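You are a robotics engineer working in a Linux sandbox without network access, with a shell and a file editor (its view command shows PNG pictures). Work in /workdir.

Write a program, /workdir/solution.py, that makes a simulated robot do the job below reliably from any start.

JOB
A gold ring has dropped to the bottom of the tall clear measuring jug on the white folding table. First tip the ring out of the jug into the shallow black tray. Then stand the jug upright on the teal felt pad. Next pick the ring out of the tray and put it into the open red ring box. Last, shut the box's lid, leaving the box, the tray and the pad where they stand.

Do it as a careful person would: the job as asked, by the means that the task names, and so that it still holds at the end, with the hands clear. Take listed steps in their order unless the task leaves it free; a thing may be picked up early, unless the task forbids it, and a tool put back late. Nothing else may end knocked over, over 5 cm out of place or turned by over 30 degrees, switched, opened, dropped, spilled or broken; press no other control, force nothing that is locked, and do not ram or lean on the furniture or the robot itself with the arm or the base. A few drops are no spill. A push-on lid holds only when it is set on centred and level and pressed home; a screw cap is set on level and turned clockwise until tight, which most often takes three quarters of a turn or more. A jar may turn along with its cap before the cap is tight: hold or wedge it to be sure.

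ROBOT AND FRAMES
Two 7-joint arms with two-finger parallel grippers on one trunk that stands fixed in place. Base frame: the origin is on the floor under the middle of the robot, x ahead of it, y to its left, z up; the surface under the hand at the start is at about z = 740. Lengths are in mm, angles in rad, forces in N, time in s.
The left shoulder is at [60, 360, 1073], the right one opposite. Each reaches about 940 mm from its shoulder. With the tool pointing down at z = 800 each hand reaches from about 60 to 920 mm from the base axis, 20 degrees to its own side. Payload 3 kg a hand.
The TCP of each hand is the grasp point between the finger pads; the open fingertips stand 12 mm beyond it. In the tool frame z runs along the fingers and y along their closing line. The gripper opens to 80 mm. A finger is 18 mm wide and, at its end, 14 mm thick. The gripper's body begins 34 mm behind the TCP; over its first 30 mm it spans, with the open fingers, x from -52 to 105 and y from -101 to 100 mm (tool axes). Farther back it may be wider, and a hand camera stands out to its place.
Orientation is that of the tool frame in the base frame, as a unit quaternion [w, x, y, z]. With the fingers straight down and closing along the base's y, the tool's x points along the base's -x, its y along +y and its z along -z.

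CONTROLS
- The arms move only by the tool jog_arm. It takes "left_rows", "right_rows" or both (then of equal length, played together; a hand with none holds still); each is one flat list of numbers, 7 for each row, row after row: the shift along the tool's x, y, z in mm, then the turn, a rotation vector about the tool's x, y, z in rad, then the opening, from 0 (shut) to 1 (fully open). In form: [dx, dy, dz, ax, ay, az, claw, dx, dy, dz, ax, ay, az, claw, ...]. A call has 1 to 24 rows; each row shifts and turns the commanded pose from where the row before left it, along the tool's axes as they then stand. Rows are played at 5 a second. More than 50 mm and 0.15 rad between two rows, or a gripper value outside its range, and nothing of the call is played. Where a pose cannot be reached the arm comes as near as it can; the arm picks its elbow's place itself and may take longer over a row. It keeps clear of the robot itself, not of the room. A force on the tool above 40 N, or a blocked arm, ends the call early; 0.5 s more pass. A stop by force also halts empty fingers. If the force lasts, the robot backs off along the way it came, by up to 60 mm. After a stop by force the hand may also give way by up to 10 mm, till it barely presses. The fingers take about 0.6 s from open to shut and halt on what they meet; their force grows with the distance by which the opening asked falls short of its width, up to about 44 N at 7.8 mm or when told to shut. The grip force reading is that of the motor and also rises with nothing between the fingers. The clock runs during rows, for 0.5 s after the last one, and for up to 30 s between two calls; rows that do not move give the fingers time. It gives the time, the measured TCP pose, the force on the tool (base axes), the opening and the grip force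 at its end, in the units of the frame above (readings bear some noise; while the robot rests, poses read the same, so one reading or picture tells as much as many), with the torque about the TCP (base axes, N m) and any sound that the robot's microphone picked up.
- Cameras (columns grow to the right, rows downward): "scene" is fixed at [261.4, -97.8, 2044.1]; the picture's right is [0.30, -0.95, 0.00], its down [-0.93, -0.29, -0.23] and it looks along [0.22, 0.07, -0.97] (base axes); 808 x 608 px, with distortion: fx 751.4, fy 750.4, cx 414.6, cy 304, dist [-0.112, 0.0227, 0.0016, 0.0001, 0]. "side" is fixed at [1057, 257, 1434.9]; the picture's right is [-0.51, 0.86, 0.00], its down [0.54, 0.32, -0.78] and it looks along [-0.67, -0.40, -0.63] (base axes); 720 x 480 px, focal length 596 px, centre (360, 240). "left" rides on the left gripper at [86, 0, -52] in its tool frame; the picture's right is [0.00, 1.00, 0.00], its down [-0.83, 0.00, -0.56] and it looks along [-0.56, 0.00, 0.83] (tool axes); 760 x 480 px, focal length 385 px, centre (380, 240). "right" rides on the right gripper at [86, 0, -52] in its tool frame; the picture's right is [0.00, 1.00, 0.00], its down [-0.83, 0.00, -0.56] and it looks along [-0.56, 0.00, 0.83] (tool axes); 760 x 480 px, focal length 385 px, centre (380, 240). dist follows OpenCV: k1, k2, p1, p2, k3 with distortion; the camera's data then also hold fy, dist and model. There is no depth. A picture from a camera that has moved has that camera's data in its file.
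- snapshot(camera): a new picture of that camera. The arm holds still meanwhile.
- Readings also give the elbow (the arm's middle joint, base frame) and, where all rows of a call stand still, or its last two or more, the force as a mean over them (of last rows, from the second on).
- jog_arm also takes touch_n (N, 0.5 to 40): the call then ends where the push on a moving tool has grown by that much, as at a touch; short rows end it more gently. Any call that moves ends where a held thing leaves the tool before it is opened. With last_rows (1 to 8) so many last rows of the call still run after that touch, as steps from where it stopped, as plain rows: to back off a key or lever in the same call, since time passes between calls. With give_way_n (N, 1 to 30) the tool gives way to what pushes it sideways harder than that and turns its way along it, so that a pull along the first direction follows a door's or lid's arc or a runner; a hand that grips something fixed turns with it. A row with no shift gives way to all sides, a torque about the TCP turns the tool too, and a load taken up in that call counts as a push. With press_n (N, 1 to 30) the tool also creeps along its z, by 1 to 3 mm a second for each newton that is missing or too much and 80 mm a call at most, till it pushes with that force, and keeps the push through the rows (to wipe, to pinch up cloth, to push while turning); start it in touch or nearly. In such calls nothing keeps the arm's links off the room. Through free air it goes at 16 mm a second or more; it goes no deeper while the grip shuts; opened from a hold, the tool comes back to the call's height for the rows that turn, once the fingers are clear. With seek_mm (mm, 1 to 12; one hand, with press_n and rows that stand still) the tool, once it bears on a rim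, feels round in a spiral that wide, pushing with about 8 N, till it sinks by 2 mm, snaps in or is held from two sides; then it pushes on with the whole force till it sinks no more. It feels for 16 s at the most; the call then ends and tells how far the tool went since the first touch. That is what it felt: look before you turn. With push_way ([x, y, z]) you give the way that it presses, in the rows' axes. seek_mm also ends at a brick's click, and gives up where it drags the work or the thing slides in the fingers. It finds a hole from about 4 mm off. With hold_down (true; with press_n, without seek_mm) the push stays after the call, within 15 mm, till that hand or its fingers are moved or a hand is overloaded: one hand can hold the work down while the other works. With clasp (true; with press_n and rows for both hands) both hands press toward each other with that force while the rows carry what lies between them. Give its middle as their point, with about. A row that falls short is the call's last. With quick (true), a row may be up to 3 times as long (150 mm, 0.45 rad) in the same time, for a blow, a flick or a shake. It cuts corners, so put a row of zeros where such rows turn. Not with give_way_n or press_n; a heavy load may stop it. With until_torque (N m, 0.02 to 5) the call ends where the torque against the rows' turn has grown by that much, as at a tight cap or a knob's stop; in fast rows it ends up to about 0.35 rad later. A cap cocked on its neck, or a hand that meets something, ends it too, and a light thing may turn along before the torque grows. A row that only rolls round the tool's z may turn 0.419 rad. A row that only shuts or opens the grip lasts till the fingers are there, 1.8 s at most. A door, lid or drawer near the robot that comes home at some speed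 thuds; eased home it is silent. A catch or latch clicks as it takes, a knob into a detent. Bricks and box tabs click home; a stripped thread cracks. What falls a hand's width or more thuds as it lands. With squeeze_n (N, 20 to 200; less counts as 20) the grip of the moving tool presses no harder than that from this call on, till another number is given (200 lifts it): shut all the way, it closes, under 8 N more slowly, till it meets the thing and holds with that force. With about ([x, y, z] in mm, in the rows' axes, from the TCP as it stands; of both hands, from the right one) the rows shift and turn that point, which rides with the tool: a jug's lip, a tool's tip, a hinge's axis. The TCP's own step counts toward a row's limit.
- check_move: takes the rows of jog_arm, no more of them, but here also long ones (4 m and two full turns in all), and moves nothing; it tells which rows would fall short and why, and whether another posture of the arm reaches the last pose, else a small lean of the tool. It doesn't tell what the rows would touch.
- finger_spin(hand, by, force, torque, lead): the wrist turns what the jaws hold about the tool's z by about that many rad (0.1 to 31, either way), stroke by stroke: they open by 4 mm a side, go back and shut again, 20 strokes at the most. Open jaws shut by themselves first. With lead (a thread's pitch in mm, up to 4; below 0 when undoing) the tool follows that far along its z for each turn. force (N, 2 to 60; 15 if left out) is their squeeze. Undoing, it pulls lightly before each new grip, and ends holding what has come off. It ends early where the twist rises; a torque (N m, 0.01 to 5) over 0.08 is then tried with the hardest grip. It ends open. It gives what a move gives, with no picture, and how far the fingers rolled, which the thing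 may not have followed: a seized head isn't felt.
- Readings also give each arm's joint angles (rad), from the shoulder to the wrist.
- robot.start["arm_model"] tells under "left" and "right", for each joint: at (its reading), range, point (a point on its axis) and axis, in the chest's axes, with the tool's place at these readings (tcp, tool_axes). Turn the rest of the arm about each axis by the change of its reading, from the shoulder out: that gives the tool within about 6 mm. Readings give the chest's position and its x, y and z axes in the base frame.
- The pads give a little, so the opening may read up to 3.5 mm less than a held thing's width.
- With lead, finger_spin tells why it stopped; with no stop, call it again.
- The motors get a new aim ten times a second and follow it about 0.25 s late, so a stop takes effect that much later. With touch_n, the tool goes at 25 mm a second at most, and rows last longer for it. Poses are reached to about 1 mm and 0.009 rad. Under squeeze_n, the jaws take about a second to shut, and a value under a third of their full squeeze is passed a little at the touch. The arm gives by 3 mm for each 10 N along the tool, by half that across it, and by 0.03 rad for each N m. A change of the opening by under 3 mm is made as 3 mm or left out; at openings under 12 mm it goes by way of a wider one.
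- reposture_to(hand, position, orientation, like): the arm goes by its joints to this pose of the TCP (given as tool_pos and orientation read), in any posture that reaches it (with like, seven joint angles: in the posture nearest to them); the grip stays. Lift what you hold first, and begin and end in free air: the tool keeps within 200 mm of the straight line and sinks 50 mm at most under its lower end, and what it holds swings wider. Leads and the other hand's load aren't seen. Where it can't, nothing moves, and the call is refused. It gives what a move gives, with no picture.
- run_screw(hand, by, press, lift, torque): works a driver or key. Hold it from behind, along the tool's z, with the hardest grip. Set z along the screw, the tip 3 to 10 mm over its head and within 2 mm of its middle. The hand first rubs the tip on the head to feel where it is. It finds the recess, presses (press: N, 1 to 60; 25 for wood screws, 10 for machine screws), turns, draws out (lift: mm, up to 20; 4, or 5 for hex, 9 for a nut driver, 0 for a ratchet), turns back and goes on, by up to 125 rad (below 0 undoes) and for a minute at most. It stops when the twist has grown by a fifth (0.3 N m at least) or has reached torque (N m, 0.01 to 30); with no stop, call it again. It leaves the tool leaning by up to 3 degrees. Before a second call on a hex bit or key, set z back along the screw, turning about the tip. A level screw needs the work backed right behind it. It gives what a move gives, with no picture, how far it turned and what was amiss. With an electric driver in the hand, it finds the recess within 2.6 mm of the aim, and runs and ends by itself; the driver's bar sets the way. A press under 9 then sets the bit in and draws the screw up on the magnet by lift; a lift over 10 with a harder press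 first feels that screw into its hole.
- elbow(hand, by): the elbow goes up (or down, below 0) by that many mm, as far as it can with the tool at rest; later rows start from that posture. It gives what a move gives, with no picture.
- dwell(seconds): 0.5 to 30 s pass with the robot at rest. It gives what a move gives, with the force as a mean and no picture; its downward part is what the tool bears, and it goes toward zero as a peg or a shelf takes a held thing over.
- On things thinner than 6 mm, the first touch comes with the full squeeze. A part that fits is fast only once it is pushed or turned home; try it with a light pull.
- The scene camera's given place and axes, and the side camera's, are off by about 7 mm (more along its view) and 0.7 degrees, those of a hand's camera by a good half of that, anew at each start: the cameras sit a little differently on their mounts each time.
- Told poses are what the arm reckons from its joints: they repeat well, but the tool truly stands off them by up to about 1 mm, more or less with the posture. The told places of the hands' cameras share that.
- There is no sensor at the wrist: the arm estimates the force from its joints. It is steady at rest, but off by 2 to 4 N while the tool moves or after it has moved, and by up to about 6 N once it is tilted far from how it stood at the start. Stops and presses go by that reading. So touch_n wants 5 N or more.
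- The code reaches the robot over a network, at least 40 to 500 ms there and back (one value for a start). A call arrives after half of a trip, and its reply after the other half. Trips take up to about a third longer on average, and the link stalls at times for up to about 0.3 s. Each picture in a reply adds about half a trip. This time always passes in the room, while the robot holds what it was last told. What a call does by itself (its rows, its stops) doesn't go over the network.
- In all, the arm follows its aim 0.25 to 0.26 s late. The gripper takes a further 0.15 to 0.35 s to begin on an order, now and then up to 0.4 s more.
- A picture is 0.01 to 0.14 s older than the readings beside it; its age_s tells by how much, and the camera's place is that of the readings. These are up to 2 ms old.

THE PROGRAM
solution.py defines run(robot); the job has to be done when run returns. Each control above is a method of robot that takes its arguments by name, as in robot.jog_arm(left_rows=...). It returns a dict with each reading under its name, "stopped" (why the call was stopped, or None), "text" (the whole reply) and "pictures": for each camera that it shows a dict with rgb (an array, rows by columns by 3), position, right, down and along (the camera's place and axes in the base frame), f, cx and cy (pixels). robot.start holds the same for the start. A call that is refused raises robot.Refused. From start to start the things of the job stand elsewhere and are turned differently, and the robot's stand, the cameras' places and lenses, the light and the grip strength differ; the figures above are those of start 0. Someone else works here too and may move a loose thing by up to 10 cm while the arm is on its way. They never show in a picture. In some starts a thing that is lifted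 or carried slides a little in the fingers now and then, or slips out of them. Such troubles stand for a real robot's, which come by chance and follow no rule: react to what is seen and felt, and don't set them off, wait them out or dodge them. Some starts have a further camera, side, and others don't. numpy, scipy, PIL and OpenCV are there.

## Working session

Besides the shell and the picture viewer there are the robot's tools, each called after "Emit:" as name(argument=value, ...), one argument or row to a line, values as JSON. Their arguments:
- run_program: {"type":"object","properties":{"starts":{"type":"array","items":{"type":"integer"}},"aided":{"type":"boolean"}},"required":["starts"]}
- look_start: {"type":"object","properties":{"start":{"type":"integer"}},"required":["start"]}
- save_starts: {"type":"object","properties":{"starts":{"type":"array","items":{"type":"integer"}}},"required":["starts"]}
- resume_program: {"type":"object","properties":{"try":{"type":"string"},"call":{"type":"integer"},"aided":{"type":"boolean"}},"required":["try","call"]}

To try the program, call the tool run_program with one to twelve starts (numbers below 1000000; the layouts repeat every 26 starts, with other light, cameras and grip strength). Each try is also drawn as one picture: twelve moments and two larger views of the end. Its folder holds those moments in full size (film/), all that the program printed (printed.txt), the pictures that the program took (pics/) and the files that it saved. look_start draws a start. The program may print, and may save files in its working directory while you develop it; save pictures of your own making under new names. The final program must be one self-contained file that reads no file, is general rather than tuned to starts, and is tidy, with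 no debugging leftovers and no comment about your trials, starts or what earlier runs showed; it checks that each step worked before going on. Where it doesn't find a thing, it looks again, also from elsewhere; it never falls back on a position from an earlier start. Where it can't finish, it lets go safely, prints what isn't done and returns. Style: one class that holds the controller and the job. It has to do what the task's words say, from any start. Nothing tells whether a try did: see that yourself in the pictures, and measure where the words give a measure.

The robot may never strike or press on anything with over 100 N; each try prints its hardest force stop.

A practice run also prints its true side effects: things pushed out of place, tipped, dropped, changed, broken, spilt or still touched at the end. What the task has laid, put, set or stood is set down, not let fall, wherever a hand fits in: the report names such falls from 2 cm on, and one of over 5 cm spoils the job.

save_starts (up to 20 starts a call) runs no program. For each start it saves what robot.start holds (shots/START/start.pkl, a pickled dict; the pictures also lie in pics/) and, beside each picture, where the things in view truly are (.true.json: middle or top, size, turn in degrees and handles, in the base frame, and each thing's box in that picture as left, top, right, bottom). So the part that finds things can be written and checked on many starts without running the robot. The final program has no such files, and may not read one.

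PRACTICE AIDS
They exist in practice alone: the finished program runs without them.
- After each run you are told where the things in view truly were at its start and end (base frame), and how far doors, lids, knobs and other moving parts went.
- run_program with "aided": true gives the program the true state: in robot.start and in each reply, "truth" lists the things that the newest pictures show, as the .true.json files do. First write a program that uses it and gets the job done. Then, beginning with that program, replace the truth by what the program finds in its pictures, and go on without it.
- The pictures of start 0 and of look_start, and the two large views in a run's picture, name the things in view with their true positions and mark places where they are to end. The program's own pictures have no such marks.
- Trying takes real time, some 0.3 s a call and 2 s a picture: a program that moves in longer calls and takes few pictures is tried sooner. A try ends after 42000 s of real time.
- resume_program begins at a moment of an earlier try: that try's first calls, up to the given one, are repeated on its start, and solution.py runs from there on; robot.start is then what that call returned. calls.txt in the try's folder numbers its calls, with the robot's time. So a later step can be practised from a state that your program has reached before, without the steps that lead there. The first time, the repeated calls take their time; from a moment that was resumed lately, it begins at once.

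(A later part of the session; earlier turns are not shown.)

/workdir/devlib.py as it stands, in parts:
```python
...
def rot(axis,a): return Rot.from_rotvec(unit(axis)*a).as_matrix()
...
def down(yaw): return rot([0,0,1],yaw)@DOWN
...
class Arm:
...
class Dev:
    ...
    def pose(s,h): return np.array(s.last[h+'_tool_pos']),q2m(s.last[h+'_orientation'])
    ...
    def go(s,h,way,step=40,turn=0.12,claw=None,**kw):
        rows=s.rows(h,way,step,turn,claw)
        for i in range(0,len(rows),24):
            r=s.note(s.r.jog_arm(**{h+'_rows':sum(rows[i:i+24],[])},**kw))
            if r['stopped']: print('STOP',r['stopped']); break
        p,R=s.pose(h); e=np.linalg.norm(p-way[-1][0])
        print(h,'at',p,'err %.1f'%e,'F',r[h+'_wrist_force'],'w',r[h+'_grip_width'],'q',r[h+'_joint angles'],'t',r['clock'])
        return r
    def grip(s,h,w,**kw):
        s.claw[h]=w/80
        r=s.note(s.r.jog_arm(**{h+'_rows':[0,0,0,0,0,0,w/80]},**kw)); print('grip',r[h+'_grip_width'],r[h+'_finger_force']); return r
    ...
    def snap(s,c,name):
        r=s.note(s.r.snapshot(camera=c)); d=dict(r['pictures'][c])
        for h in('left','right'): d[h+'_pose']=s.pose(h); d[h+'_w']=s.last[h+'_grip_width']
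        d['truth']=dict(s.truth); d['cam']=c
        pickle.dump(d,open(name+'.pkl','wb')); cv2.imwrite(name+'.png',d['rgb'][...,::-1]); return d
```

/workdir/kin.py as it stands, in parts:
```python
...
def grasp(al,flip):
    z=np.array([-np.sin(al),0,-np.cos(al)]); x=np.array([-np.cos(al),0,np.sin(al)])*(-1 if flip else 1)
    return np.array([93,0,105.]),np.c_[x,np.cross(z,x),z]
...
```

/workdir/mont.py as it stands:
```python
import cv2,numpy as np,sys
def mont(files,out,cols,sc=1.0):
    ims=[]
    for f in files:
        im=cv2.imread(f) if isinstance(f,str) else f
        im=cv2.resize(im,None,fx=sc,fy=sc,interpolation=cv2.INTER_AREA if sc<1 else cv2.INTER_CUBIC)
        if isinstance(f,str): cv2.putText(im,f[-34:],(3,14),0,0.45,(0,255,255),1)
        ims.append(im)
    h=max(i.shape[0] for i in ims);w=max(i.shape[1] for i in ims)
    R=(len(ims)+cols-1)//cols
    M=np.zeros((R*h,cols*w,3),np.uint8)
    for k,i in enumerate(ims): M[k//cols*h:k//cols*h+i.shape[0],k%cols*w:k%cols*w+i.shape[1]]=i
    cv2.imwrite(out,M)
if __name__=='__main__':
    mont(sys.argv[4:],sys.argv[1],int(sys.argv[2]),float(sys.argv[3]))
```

```bash
cd /workdir
cat > solution.py <<'E'
import sys; sys.path.insert(0,'/workdir')
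from kin import *
import devlib
def run(robot):
    D=Dev(robot); T=D.truth; log=open('log.txt','w')
    def lp(*a): print(*a,file=log,flush=True)
    devlib.print=lp
    prev={}; n0=D.note
    def note(r):
        n0(r); out=[]
        for n in('measuring jug','parts tray','felt sleeve','ring','ring box','ring box lid'):
            t=T[n]; v=(t['centre'],t.get('yaw',t.get('now')),t.get('tilt'))
            if prev.get(n)!=v: out.append(f"{n.split()[-1]} {v}"); prev[n]=v
        if out or r.get('stopped') or r.get('heard'): lp('   T',r.get('clock'),*out,r.get('stopped'),r.get('heard'))
        return r
    D.note=note
    g=lambda n:np.array(T[n]['centre'])
    h='right'; A=Arm(robot.start['arm_model'][h],np.array(robot.start['chest position']))
    D.go('left',[([420,420,1150],down(0))]); D.snap('scene','s')
    gp,gR=grasp(np.radians(45),1)
    def tool(o,yaw,th=0,lip=False):
        J=rot(Z,np.radians(yaw))@rot([0,1,0],-np.radians(th))
        if lip: o=o-J@[-70,0,120]
        return o+J@gp,J@gR
    def jug():
        y=T['measuring jug']['yaw']; return g('measuring jug')-[0,0,60]-15*np.array([np.cos(np.radians(y)),np.sin(np.radians(y)),0]),y
    j,y=jug(); p,R=tool(j,y)
    D.go(h,[(np.array([min(p[0],560),p[1]-80,1050]),down(np.pi/2))]); 
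    for back,up in((120,80),(70,20),(40,0),(0,0)):
        j,y=jug(); p,R=tool(j,y); D.go(h,[(p-back*R[:,2]+up*Z,R)],claw=0.8); D.snap('scene','s')
    D.snap(h,'g0'); D.grip(h,0); D.snap(h,'g1')
    D.go(h,[tool(j+40*Z,y)],step=20); D.go(h,[tool(j+110*Z,y)],step=20); D.snap(h,'g2')
    t=g('parts tray')*[1,1,0]
    D.go(h,[tool(t+930*Z,y,45,1)],step=30); D.snap('scene','s')
    t=g('parts tray')*[1,1,0]-[0,15,0]
    D.go(h,[tool(t+880*Z,y,60,1),tool(t+782*Z,y,90,1)],step=25); D.snap(h,'p90')
    for th in(100,105,110,115,120,125,130):
        D.go(h,[tool(t+np.interp(th,[90,115],[782,765])*Z,y,th,1)],turn=0.04); D.snap(h,f'p{th}')
        if g('ring')[2]<752: break
    print('out at',th,'ring-lip',g('ring')-t,T['ring']['tilt'])
    D.go(h,[tool(t+800*Z,y,90,1),tool(t+940*Z,y,45,1)],step=30); D.snap('scene','s')
    for up in(120,50):
        pd=g('felt sleeve')+3*Z; D.go(h,[tool(pd+up*Z,y)],step=30); D.snap('scene','s')
    D.snap(h,'g3')
    pd=g('felt sleeve')+3*Z; D.go(h,[tool(pd+12*Z,y)]); D.go(h,[tool(pd-5*Z,y)],step=3,touch_n=5); D.grip(h,60)
    p,R=D.pose(h); D.go(h,[(p-50*R[:,2],R),(p-70*R[:,2]+100*Z,R)])
    r=g('ring'); R=down(np.radians((T['ring']['yaw']+90+90)%180-90)); D.go(h,[(r*[1,1,0]+960*Z,down(1)),(r*[1,1,0]+860*Z,R)],claw=0.5); D.snap(h,'r0')
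    r=g('ring'); D.go(h,[(r*[1,1,0]+775*Z,R)]); D.snap(h,'r1'); D.go(h,[(r*[1,1,0]+750*Z,R)],step=3,touch_n=6); p,_=D.pose(h)
    D.go(h,[(p+2*Z,R)]); D.grip(h,0); D.go(h,[(p+130*Z,R)],step=25); D.snap(h,'r2')
    D.go(h,[(p+130*Z+[0,60,0],R),(p+130*Z,R)],step=25); D.go(h,[(p+3*Z,R)],step=25); D.grip(h,30); D.go(h,[(p+130*Z,R)])
E
```

```text
(no output)
```

Emit:
run_program(
  starts=[0,2,9,13,17,18],
  aided=true,
)

```text
start 0: the program ran to its end; ended at 68 s after 50 calls; force stops 0; side effects: none; picture: runs/009_start0/film.png
truly, at the start (base frame, mm): measuring jug middle [630.0, 115.0, 800.0], turned -90.0 degrees; parts tray middle [536.0, -158.0, 752.0], turned -162.0 degrees; felt sleeve middle [495.0, 100.0, 743.0], turned -90.0 degrees; ring middle [627.0, 130.0, 748.0], turned -90.0 degrees; ring box middle [727.0, -148.0, 754.0], turned -61.0 degrees; ring box lid middle [766.0, -126.0, 798.0], turned to 100.0 degrees (shut 0.0, open 100.0); polishing cloth middle [755.0, -413.0, 741.0], its own corners [[683.0, -213.0, 741.0], [700.0, -610.0, 742.0], [818.0, -611.0, 741.0], [801.0, -214.0, 741.0]], 100% lying open; round bag middle [880.0, -286.0, 829.0], turned -80.0 degrees; suede bag middle [906.0, -141.0, 879.0], turned -150.0 degrees; open wax tin middle [820.0, 165.0, 747.0], turned -90.0 degrees
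truly, at the end (base frame, mm): measuring jug middle [496.0, 86.0, 806.0], turned -90.0 degrees; parts tray middle [537.0, -158.0, 752.0], turned -162.0 degrees; felt sleeve middle [495.0, 100.0, 743.0], turned -90.0 degrees; ring middle [595.0, -99.0, 748.0], turned -159.0 degrees; ring box middle [727.0, -148.0, 754.0], turned -61.0 degrees; ring box lid middle [766.0, -126.0, 798.0], turned to 100.0 degrees (shut 0.0, open 100.0); suede bag middle [906.0, -141.0, 879.0], turned -150.0 degrees; foundation bottle cap middle [900.0, 5.0, 828.0], turned -90.0 degrees; foundation bottle middle [900.0, 5.0, 787.0], turned -90.0 degrees; round bag middle [880.0, -286.0, 829.0], turned -80.0 degrees; open wax tin middle [820.0, 165.0, 747.0], turned -90.0 degrees; polishing cloth middle [755.0, -413.0, 741.0], its own corners [[683.0, -213.0, 741.0], [700.0, -610.0, 742.0], [818.0, -611.0, 741.0], [801.0, -214.0, 741.0]], 100% lying open; perfume bottle cap middle [1020.0, -12.0, 827.0], turned -80.0 degrees
truly, parts that move: ring box lid turns from 0 (shut) to 100 (open) degrees: 100 at the start, 100 to 100 on the way, 100 at the end; powder compact lid turns from 0 (shut) to 115 (open) degrees: -0 at the start, -0 to -0 on the way, -0 at the end
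out at 105 ring-lip [ 59.  73. 748.] 0

start 2: the program ran to its end; ended at 56 s after 49 calls; force stops 0; side effects: none; picture: runs/009_start2/film.png
truly, at the start (base frame, mm): measuring jug middle [630.0, 115.0, 800.0], turned -90.0 degrees; parts tray middle [500.0, -227.0, 752.0], turned 98.0 degrees; felt sleeve middle [495.0, 100.0, 743.0], turned -90.0 degrees; ring middle [627.0, 130.0, 748.0], turned -90.0 degrees; ring box middle [711.0, -111.0, 754.0], turned 15.0 degrees; ring box lid middle [699.0, -67.0, 798.0], turned to 100.0 degrees (shut 0.0, open 100.0); round bag middle [880.0, -286.0, 829.0], turned -80.0 degrees; polishing cloth middle [755.0, -413.0, 741.0], its own corners [[683.0, -213.0, 741.0], [700.0, -610.0, 742.0], [818.0, -611.0, 741.0], [801.0, -214.0, 741.0]], 100% lying open; suede bag middle [906.0, -141.0, 879.0], turned -150.0 degrees; open wax tin middle [820.0, 165.0, 747.0], turned -90.0 degrees
truly, at the end (base frame, mm): measuring jug middle [495.0, 86.0, 806.0], turned -90.0 degrees; parts tray middle [500.0, -227.0, 752.0], turned 98.0 degrees; felt sleeve middle [495.0, 100.0, 743.0], turned -90.0 degrees; ring middle [458.0, -182.0, 748.0], turned 85.0 degrees; ring box middle [711.0, -111.0, 754.0], turned 15.0 degrees; ring box lid middle [699.0, -67.0, 798.0], turned to 100.0 degrees (shut 0.0, open 100.0); polishing cloth middle [755.0, -413.0, 741.0], its own corners [[683.0, -213.0, 741.0], [700.0, -610.0, 742.0], [818.0, -611.0, 741.0], [801.0, -214.0, 741.0]], 100% lying open; round bag middle [880.0, -286.0, 829.0], turned -80.0 degrees
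truly, parts that move: ring box lid turns from 0 (shut) to 100 (open) degrees: 100 at the start, 100 to 100 on the way, 100 at the end; powder compact lid turns from 0 (shut) to 115 (open) degrees: -0 at the start, -0 to -0 on the way, -0 at the end
out at 105 ring-lip [-41.  60. 748.] 0

start 9: the program ran to its end; ended at 52 s after 49 calls; force stops 0; side effects: none; picture: runs/009_start9/film.png
truly, at the start (base frame, mm): measuring jug middle [630.0, 65.0, 800.0], turned -90.0 degrees; parts tray middle [511.0, -247.0, 752.0], turned -118.0 degrees; felt sleeve middle [495.0, 50.0, 743.0], turned -90.0 degrees; ring middle [627.0, 80.0, 748.0], turned -90.0 degrees; ring box middle [692.0, -114.0, 754.0], turned 67.0 degrees; ring box lid middle [650.0, -97.0, 798.0], turned to 100.0 degrees (shut 0.0, open 100.0); round bag middle [880.0, -336.0, 829.0], turned -80.0 degrees; polishing cloth middle [755.0, -463.0, 741.0], its own corners [[683.0, -263.0, 741.0], [700.0, -660.0, 742.0], [818.0, -661.0, 741.0], [801.0, -264.0, 741.0]], 100% lying open; suede bag middle [906.0, -191.0, 879.0], turned -150.0 degrees
truly, at the end (base frame, mm): measuring jug middle [494.0, 29.0, 806.0], turned -90.0 degrees; parts tray middle [511.0, -247.0, 752.0], turned -118.0 degrees; felt sleeve middle [495.0, 50.0, 743.0], turned -90.0 degrees; ring middle [496.0, -218.0, 748.0], turned 171.0 degrees; ring box middle [689.0, -110.0, 754.0], turned 57.0 degrees; ring box lid middle [652.0, -85.0, 798.0], turned to 100.0 degrees (shut 0.0, open 100.0); polishing cloth middle [755.0, -463.0, 741.0], its own corners [[683.0, -263.0, 741.0], [700.0, -660.0, 742.0], [818.0, -661.0, 741.0], [801.0, -264.0, 741.0]], 100% lying open; round bag middle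 [880.0, -336.0, 829.0], turned -80.0 degrees; suede bag middle [906.0, -191.0, 879.0], turned -150.0 degrees; foundation bottle cap middle [900.0, -45.0, 828.0], turned -90.0 degrees
truly, parts that move: ring box lid turns from 0 (shut) to 100 (open) degrees: 100 at the start, 100 to 100 on the way, 100 at the end; powder compact lid turns from 0 (shut) to 115 (open) degrees: -0 at the start, -0 to -0 on the way, -0 at the end
out at 105 ring-lip [-15.  43. 748.] 0

start 13: the program ran to its end; ended at 74 s after 49 calls; force stops 0; side effects: none; picture: runs/009_start13/film.png
truly, at the start (base frame, mm): measuring jug middle [630.0, 65.0, 800.0], turned -90.0 degrees; parts tray middle [551.0, -292.0, 752.0], turned 81.0 degrees; felt sleeve middle [495.0, 50.0, 743.0], turned -90.0 degrees; ring middle [627.0, 80.0, 748.0], turned -90.0 degrees; ring box middle [802.0, 23.0, 754.0], turned -69.0 degrees; ring box lid middle [844.0, 39.0, 798.0], turned to 100.0 degrees (shut 0.0, open 100.0); suede bag middle [906.0, -191.0, 879.0], turned -150.0 degrees; foundation bottle cap middle [900.0, -45.0, 828.0], turned -90.0 degrees; round bag middle [880.0, -336.0, 829.0], turned -80.0 degrees; foundation bottle middle [900.0, -45.0, 787.0], turned -90.0 degrees; polishing cloth middle [755.0, -463.0, 741.0], its own corners [[683.0, -263.0, 741.0], [700.0, -660.0, 742.0], [818.0, -661.0, 741.0], [801.0, -264.0, 741.0]], 100% lying open
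truly, at the end (base frame, mm): measuring jug middle [495.0, 34.0, 806.0], turned -90.0 degrees; parts tray middle [552.0, -292.0, 752.0], turned 81.0 degrees; felt sleeve middle [495.0, 50.0, 743.0], turned -90.0 degrees; ring middle [540.0, -278.0, 748.0], turned 151.0 degrees; ring box middle [802.0, 23.0, 754.0], turned -69.0 degrees; ring box lid middle [844.0, 39.0, 798.0], turned to 100.0 degrees (shut 0.0, open 100.0); polishing cloth middle [755.0, -463.0, 741.0], its own corners [[683.0, -263.0, 741.0], [700.0, -660.0, 742.0], [818.0, -661.0, 741.0], [801.0, -264.0, 741.0]], 100% lying open; round bag middle [880.0, -336.0, 829.0], turned -80.0 degrees; suede bag middle [906.0, -191.0, 879.0], turned -150.0 degrees; foundation bottle cap middle [900.0, -45.0, 828.0], turned -90.0 degrees; foundation bottle middle [900.0, -45.0, 787.0], turned -90.0 degrees
truly, parts that move: ring box lid turns from 0 (shut) to 100 (open) degrees: 100 at the start, 100 to 100 on the way, 100 at the end; powder compact lid turns from 0 (shut) to 115 (open) degrees: -0 at the start, -0 to -0 on the way, -0 at the end
out at 105 ring-lip [-12.  30. 748.] 0

start 17: the program ran to its end; ended at 84 s after 52 calls; force stops 0; side effects: none; picture: runs/009_start17/film.png
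truly, at the start (base frame, mm): measuring jug middle [630.0, 65.0, 800.0], turned -90.0 degrees; parts tray middle [556.0, -303.0, 752.0], turned -89.0 degrees; felt sleeve middle [495.0, 50.0, 743.0], turned -90.0 degrees; ring middle [627.0, 80.0, 748.0], turned -90.0 degrees; ring box middle [716.0, -160.0, 754.0], turned 3.0 degrees; ring box lid middle [713.0, -115.0, 798.0], turned to 100.0 degrees (shut 0.0, open 100.0)
truly, at the end (base frame, mm): measuring jug middle [495.0, 35.0, 806.0], turned -90.0 degrees; parts tray middle [556.0, -303.0, 752.0], turned -89.0 degrees; felt sleeve middle [495.0, 50.0, 743.0], turned -90.0 degrees; ring middle [551.0, -270.0, 748.0], turned -161.0 degrees; ring box middle [716.0, -160.0, 754.0], turned 3.0 degrees; ring box lid middle [713.0, -115.0, 798.0], turned to 100.0 degrees (shut 0.0, open 100.0); polishing cloth middle [755.0, -463.0, 741.0], its own corners [[683.0, -263.0, 741.0], [700.0, -660.0, 742.0], [819.0, -661.0, 741.0], [801.0, -264.0, 741.0]], 100% lying open; round bag middle [880.0, -335.0, 829.0], turned -80.0 degrees; suede bag middle [906.0, -191.0, 879.0], turned -150.0 degrees; foundation bottle cap middle [900.0, -45.0, 828.0], turned -90.0 degrees; foundation bottle middle [900.0, -45.0, 787.0], turned -90.0 degrees
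truly, parts that move: ring box lid turns from 0 (shut) to 100 (open) degrees: 100 at the start, 100 to 100 on the way, 100 at the end; powder compact lid turns from 0 (shut) to 115 (open) degrees: -0 at the start, -0 to -0 on the way, -0 at the end
out at 110 ring-lip [ -5.  48. 748.] 0

start 18: the program ran to its end; ended at 59 s after 49 calls; force stops 0; side effects: none; picture: runs/009_start18/film.png
truly, at the start (base frame, mm): measuring jug middle [630.0, 165.0, 800.0], turned -90.0 degrees; parts tray middle [531.0, -112.0, 752.0], turned 22.0 degrees; felt sleeve middle [495.0, 150.0, 743.0], turned -90.0 degrees; ring middle [627.0, 180.0, 748.0], turned -90.0 degrees; ring box middle [699.0, -43.0, 754.0], turned -94.0 degrees; ring box lid middle [744.0, -46.0, 798.0], turned to 100.0 degrees (shut 0.0, open 100.0); suede bag middle [906.0, -91.0, 879.0], turned -150.0 degrees; round bag middle [880.0, -235.0, 829.0], turned -80.0 degrees
truly, at the end (base frame, mm): measuring jug middle [496.0, 136.0, 806.0], turned -90.0 degrees; parts tray middle [531.0, -112.0, 752.0], turned 22.0 degrees; felt sleeve middle [495.0, 150.0, 743.0], turned -90.0 degrees; ring middle [582.0, -70.0, 747.0], turned 59.0 degrees; ring box middle [699.0, -43.0, 754.0], turned -94.0 degrees; ring box lid middle [744.0, -46.0, 798.0], turned to 100.0 degrees (shut 0.0, open 100.0); suede bag middle [906.0, -91.0, 879.0], turned -150.0 degrees; foundation bottle cap middle [900.0, 55.0, 828.0], turned -90.0 degrees; round bag middle [880.0, -235.0, 829.0], turned -80.0 degrees; foundation bottle middle [900.0, 55.0, 787.0], turned -90.0 degrees; polishing cloth middle [755.0, -363.0, 741.0], its own corners [[683.0, -163.0, 741.0], [700.0, -560.0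, 742.0], [819.0, -561.0, 741.0], [801.0, -164.0, 741.0]], 100% lying open; open wax tin middle [820.0, 215.0, 747.0], turned -90.0 degrees
truly, parts that move: ring box lid turns from 0 (shut) to 100 (open) degrees: 100 at the start, 100 to 100 on the way, 100 at the end; powder compact lid turns from 0 (shut) to 115 (open) degrees: -0 at the start, -0 to -0 on the way, -0 at the end
out at 105 ring-lip [ 49.  58. 747.] 175
```

```bash
cd /workdir; cut -c1-170 runs/009_start0/log.txt | sed 's/ q \[.*\] t / t /' | tail -n +9 | head -70; grep -h -i "stop\|thud" runs/009_*/log.txt | cut -c1-220; R=runs/009_start0; python3 mont.py v/a.png 3 0.75 $R/g1.png $R/g2.png $R/p100.png $R/p105.png $R/g3.png $R/r0.png $R/r1.png $R/r2.png runs/009_start18/r1.png
```

```text
   T 17.9 jug ([630.0, 114.0, 842.0], -90.0, 1) ring ([627.0, 129.0, 789.0], -90.0, 1) None None
right at [629.9  36.2 885.7] err 1.1 F [-0.9, -1.4, -0.1] w 21.8 t 17.9
   T 19.5 jug ([630.0, 115.0, 910.0], -90.0, 0) ring ([627.0, 130.0, 858.0], -90.0, 0) None None
right at [629.7  36.4 954. ] err 1.2 F [-0.7, -0.8, -0.8] w 21.8 t 19.5
   T None jug ([630.0, 115.0, 910.0], -90.0, 1) ring ([627.0, 130.0, 858.0], -90.0, 1) None None
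   T 23.1 jug ([534.0, -258.0, 948.0], -90.0, 44) ring ([533.0, -259.0, 875.0], -87.0, 44) None None
right at [ 534.6 -282.8 1034.9] err 1.8 F [0.4, 0.8, -1.0] w 21.8 t 23.1
   T None jug ([535.0, -258.0, 948.0], -90.0, 44) ring ([533.0, -259.0, 876.0], -87.0, 44) None None
   T 25.9 jug ([536.0, -233.0, 866.0], -169.0, 90) ring ([531.0, -284.0, 814.0], 162.0, 96) None None
right at [ 535.8 -187.4  944.9] err 0.6 F [3.1, 0.0, -1.4] w 21.8 t 25.9
   T None jug ([536.0, -233.0, 867.0], -138.0, 90) None None
   T 28.2 jug ([536.0, -218.0, 869.0], 89.0, 100) ring ([543.0, -166.0, 779.0], 172.0, 127) None None
right at [ 536.7 -160.6  938.4] err 1.3 F [3.0, 0.4, -2.3] w 21.8 t 28.2
   T None ring ([563.0, -104.0, 756.0], -24.0, 156) None None
   T 30.0 jug ([536.0, -208.0, 868.0], 90.0, 104) ring ([595.0, -100.0, 748.0], -159.0, 0) None None
right at [ 535.9 -144.9  933.1] err 0.4 F [2.6, 0.2, -1.6] w 21.8 t 30.0
   T 33.2 jug ([536.0, -274.0, 958.0], -90.0, 45) None None
right at [ 536.1 -298.1 1045.4] err 1.1 F [1.5, 0.2, -1.7] w 21.8 t 33.2
   T None jug ([536.0, -275.0, 958.0], -90.0, 45) None None
   T 36.6 jug ([495.0, 86.0, 927.0], -90.0, 0) None None
right at [494.3   8.  971.2] err 1.2 F [-0.4, -0.9, -0.6] w 21.8 t 36.6
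   T 38.4 jug ([496.0, 86.0, 858.0], -90.0, 1) None None
right at [495.4   6.9 901.1] err 0.4 F [0.0, -0.8, 0.4] w 21.8 t 38.4
   T None jug ([496.0, 85.0, 858.0], -90.0, 1) None None
   T 40.2 jug ([495.0, 86.0, 820.0], -90.0, 1) None None
right at [494.7   7.2 862.7] err 0.5 F [-0.2, -0.7, 0.8] w 21.8 t 40.2
   T 42.5 jug ([495.0, 85.0, 806.0], -90.0, 1) stopped in row 6 (right hand): the force on the tool changed by as much as was asked; the commanded pose now lies on the ro
STOP stopped in row 6 (right hand): the force on the tool changed by as much as was asked; the commanded pose now lies on the row's line, as far along as the tool got
right at [495.5   6.4 850. ] err 4.1 F [0.4, -0.5, 1.4] w 21.8 t 42.5
   T 43.9 jug ([496.0, 86.0, 806.0], -90.0, 0) None None
grip 59.9 0.0
right at [ 494.4  -42.6 1000.2] err 1.6 F [0.0, -1.2, 2.0] w 59.9 t 45.7
right at [ 595.6 -100.8  859.4] err 1.2 F [0.5, -1.8, 0.0] w 40.0 t 52.9
   T 54.7 tray ([537.0, -158.0, 752.0], -162.0, 0) ring ([596.0, -99.0, 748.0], -159.0, 0) None None
right at [ 596.3 -100.   777.3] err 2.6 F [-1.6, -0.8, 7.6] w 39.6 t 54.7
   T 56.5 tray ([537.0, -157.0, 752.0], -162.0, 0) stopped in row 3 (right hand): the force on the tool changed by as much as was asked; the commanded pose now lies on th
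STOP stopped in row 3 (right hand): the force on the tool changed by as much as was asked; the commanded pose now lies on the row's line, as far along as the tool got
right at [ 596.3 -100.2  777.3] err 27.3 F [0.6, -1.3, 2.8] w 40.0 t 56.5
   T 57.5 tray ([537.0, -158.0, 752.0], -162.0, 0) ring ([595.0, -99.0, 748.0], -159.0, 0) None None
right at [ 595.7 -100.1  778.3] err 1.2 F [0.5, -0.3, 0.1] w 40.0 t 57.5
grip 0.0 33.8
right at [ 596.3 -100.4  907.3] err 0.2 F [-0.8, -1.5, -1.5] w 0.0 t 60.8
right at [ 596.2 -100.   907.8] err 0.5 F [0.8, 0.1, 0.4] w 0.0 t 63.2
right at [ 596.8 -100.6  779.4] err 1.1 F [0.0, -0.7, 0.5] w 0.0 t 65.2
grip 30.0 0.0
right at [ 596.  -100.1  908.5] err 1.2 F [-0.3, -0.4, -1.1] w 30.0 t 68.1
   T 42.5 jug ([495.0, 85.0, 806.0], -90.0, 1) stopped in row 6 (right hand): the force on the tool changed by as much as was asked; the commanded pose now lies on the row's line, as far along as the tool got None
STOP stopped in row 6 (right hand): the force on the tool changed by as much as was asked; the commanded pose now lies on the row's line, as far along as the tool got
   T 56.5 tray ([537.0, -157.0, 752.0], -162.0, 0) stopped in row 3 (right hand): the force on the tool changed by as much as was asked; the commanded pose now lies on the row's line, as far along as the tool got None
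STOP stopped in row 3 (right hand): the force on the tool changed by as much as was asked; the commanded pose now lies on the row's line, as far along as the tool got
   T 48.6 jug ([495.0, 33.0, 806.0], -90.0, 0) stopped in row 6 (right hand): the force on the tool changed by as much as was asked; the commanded pose now lies on the row's line, as far along as the tool got None
STOP stopped in row 6 (right hand): the force on the tool changed by as much as was asked; the commanded pose now lies on the row's line, as far along as the tool got
   T 60.6 tray ([552.0, -292.0, 752.0], 81.0, 0) ring ([540.0, -278.0, 748.0], 153.0, 0) stopped in row 9 (right hand): the force on the tool changed by as much as was asked; the commanded pose now lies on the row's line
STOP stopped in row 9 (right hand): the force on the tool changed by as much as was asked; the commanded pose now lies on the row's line, as far along as the tool got
   T 54.0 jug ([495.0, 36.0, 807.0], -90.0, 1) stopped in row 5 (right hand): the force on the tool changed by as much as was asked; the commanded pose now lies on the row's line, as far along as the tool got None
STOP stopped in row 5 (right hand): the force on the tool changed by as much as was asked; the commanded pose now lies on the row's line, as far along as the tool got
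   T 70.8 stopped in row 9 (right hand): the force on the tool changed by as much as was asked; the commanded pose now lies on the row's line, as far along as the tool got None
STOP stopped in row 9 (right hand): the force on the tool changed by as much as was asked; the commanded pose now lies on the row's line, as far along as the tool got
   T 36.2 jug ([496.0, 136.0, 806.0], -90.0, 0) stopped in row 6 (right hand): the force on the tool changed by as much as was asked; the commanded pose now lies on the row's line, as far along as the tool got None
STOP stopped in row 6 (right hand): the force on the tool changed by as much as was asked; the commanded pose now lies on the row's line, as far along as the tool got
   T 48.3 stopped in row 9 (right hand): the force on the tool changed by as much as was asked; the commanded pose now lies on the row's line, as far along as the tool got None
STOP stopped in row 9 (right hand): the force on the tool changed by as much as was asked; the commanded pose now lies on the row's line, as far along as the tool got
   T 33.6 jug ([495.0, 86.0, 806.0], -90.0, 0) stopped in row 6 (right hand): the force on the tool changed by as much as was asked; the commanded pose now lies on the row's line, as far along as the tool got None
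STOP stopped in row 6 (right hand): the force on the tool changed by as much as was asked; the commanded pose now lies on the row's line, as far along as the tool got
   T 46.0 stopped in row 9 (right hand): the force on the tool changed by as much as was asked; the commanded pose now lies on the row's line, as far along as the tool got None
STOP stopped in row 9 (right hand): the force on the tool changed by as much as was asked; the commanded pose now lies on the row's line, as far along as the tool got
   T 34.0 jug ([494.0, 32.0, 810.0], -90.0, 3) stopped in row 3 (right hand): the force on the tool changed by as much as was asked; the commanded pose now lies on the row's line, as far along as the tool got None
STOP stopped in row 3 (right hand): the force on the tool changed by as much as was asked; the commanded pose now lies on the row's line, as far along as the tool got
   T 42.2 stopped in row 2 (right hand): the force on the tool changed by as much as was asked; the commanded pose now lies on the row's line, as far along as the tool got None
STOP stopped in row 2 (right hand): the force on the tool changed by as much as was asked; the commanded pose now lies on the row's line, as far along as the tool got
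```

View /workdir/v/a.png

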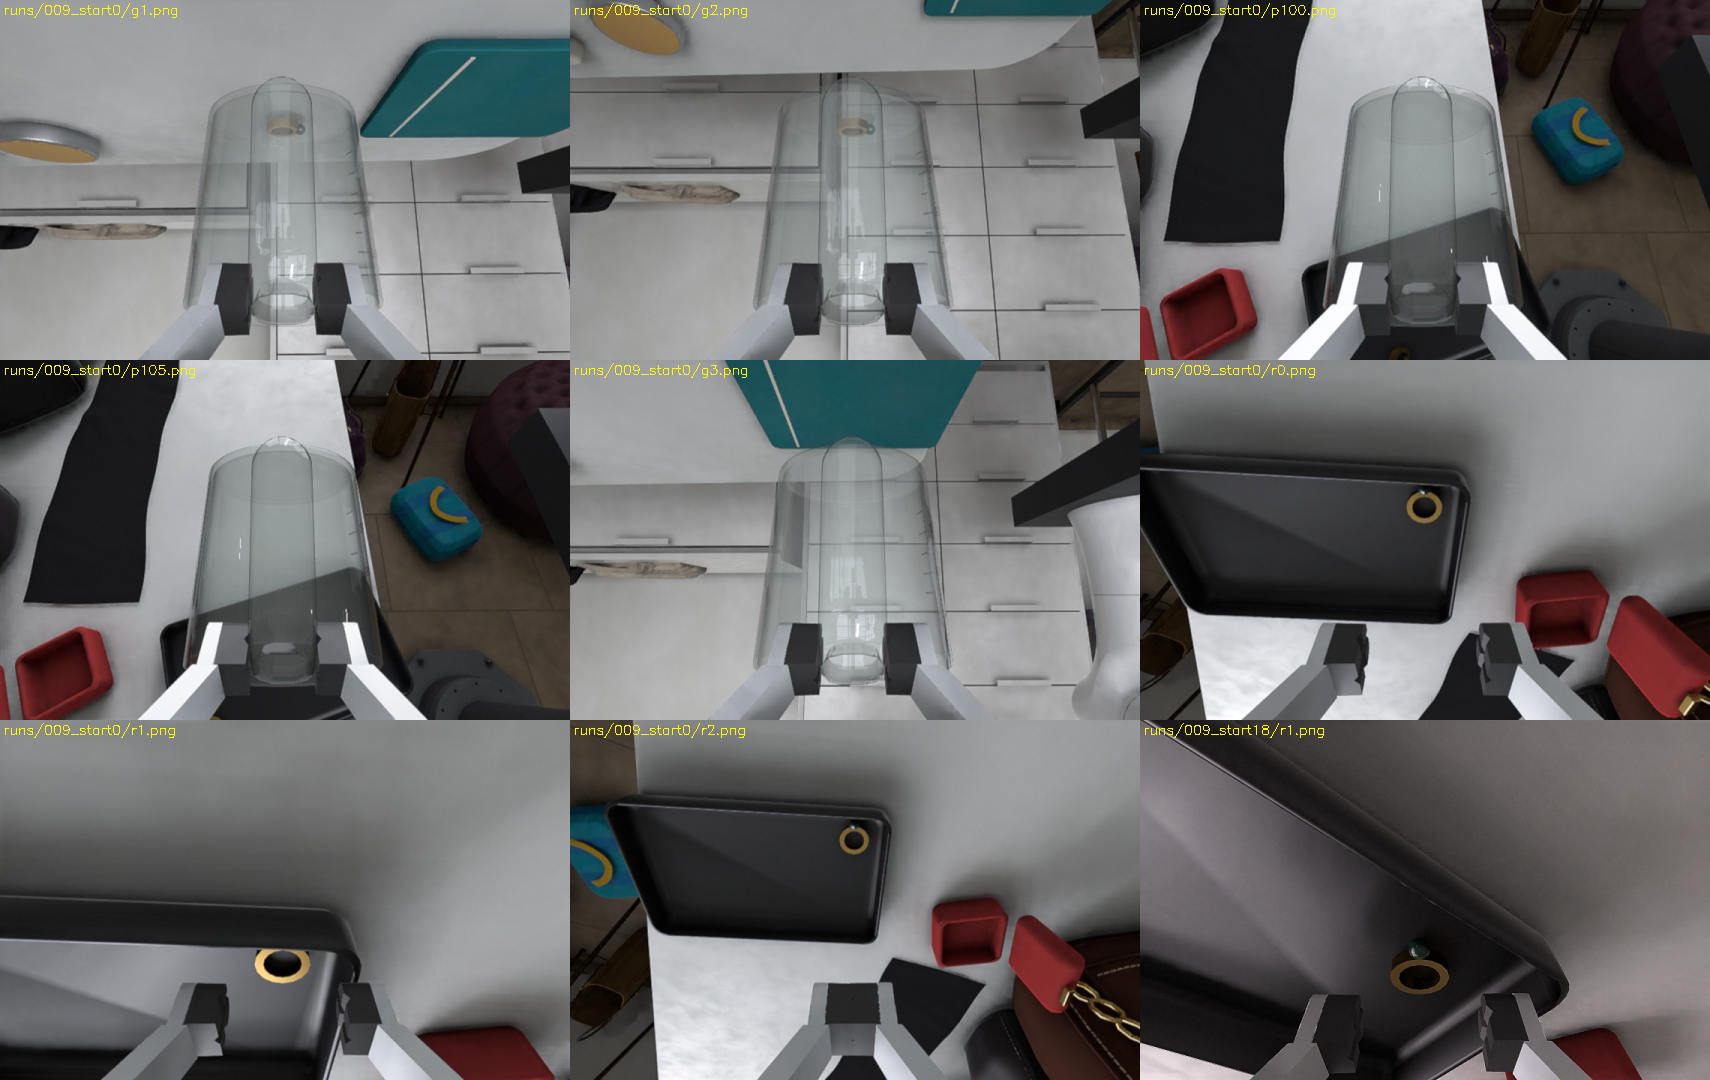

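```bash
cd /workdir; ls; ls runs | tail -30
```

```text
__pycache__
ba.py
ba_told.pkl
ba_tool.pkl
crops.py
devlib.py
fing.py
kin.py
mont.py
o1.txt
o2.txt
pics
runs
shots
solution.py
start0
tabl.py
v
003_start0
004_start0
005_start2
005_start24
006_start2
006_start24
007_start12
007_start2
007_start24
008_start0
008_start4
008_start8
009_start0
009_start13
009_start17
009_start18
009_start2
009_start9
```

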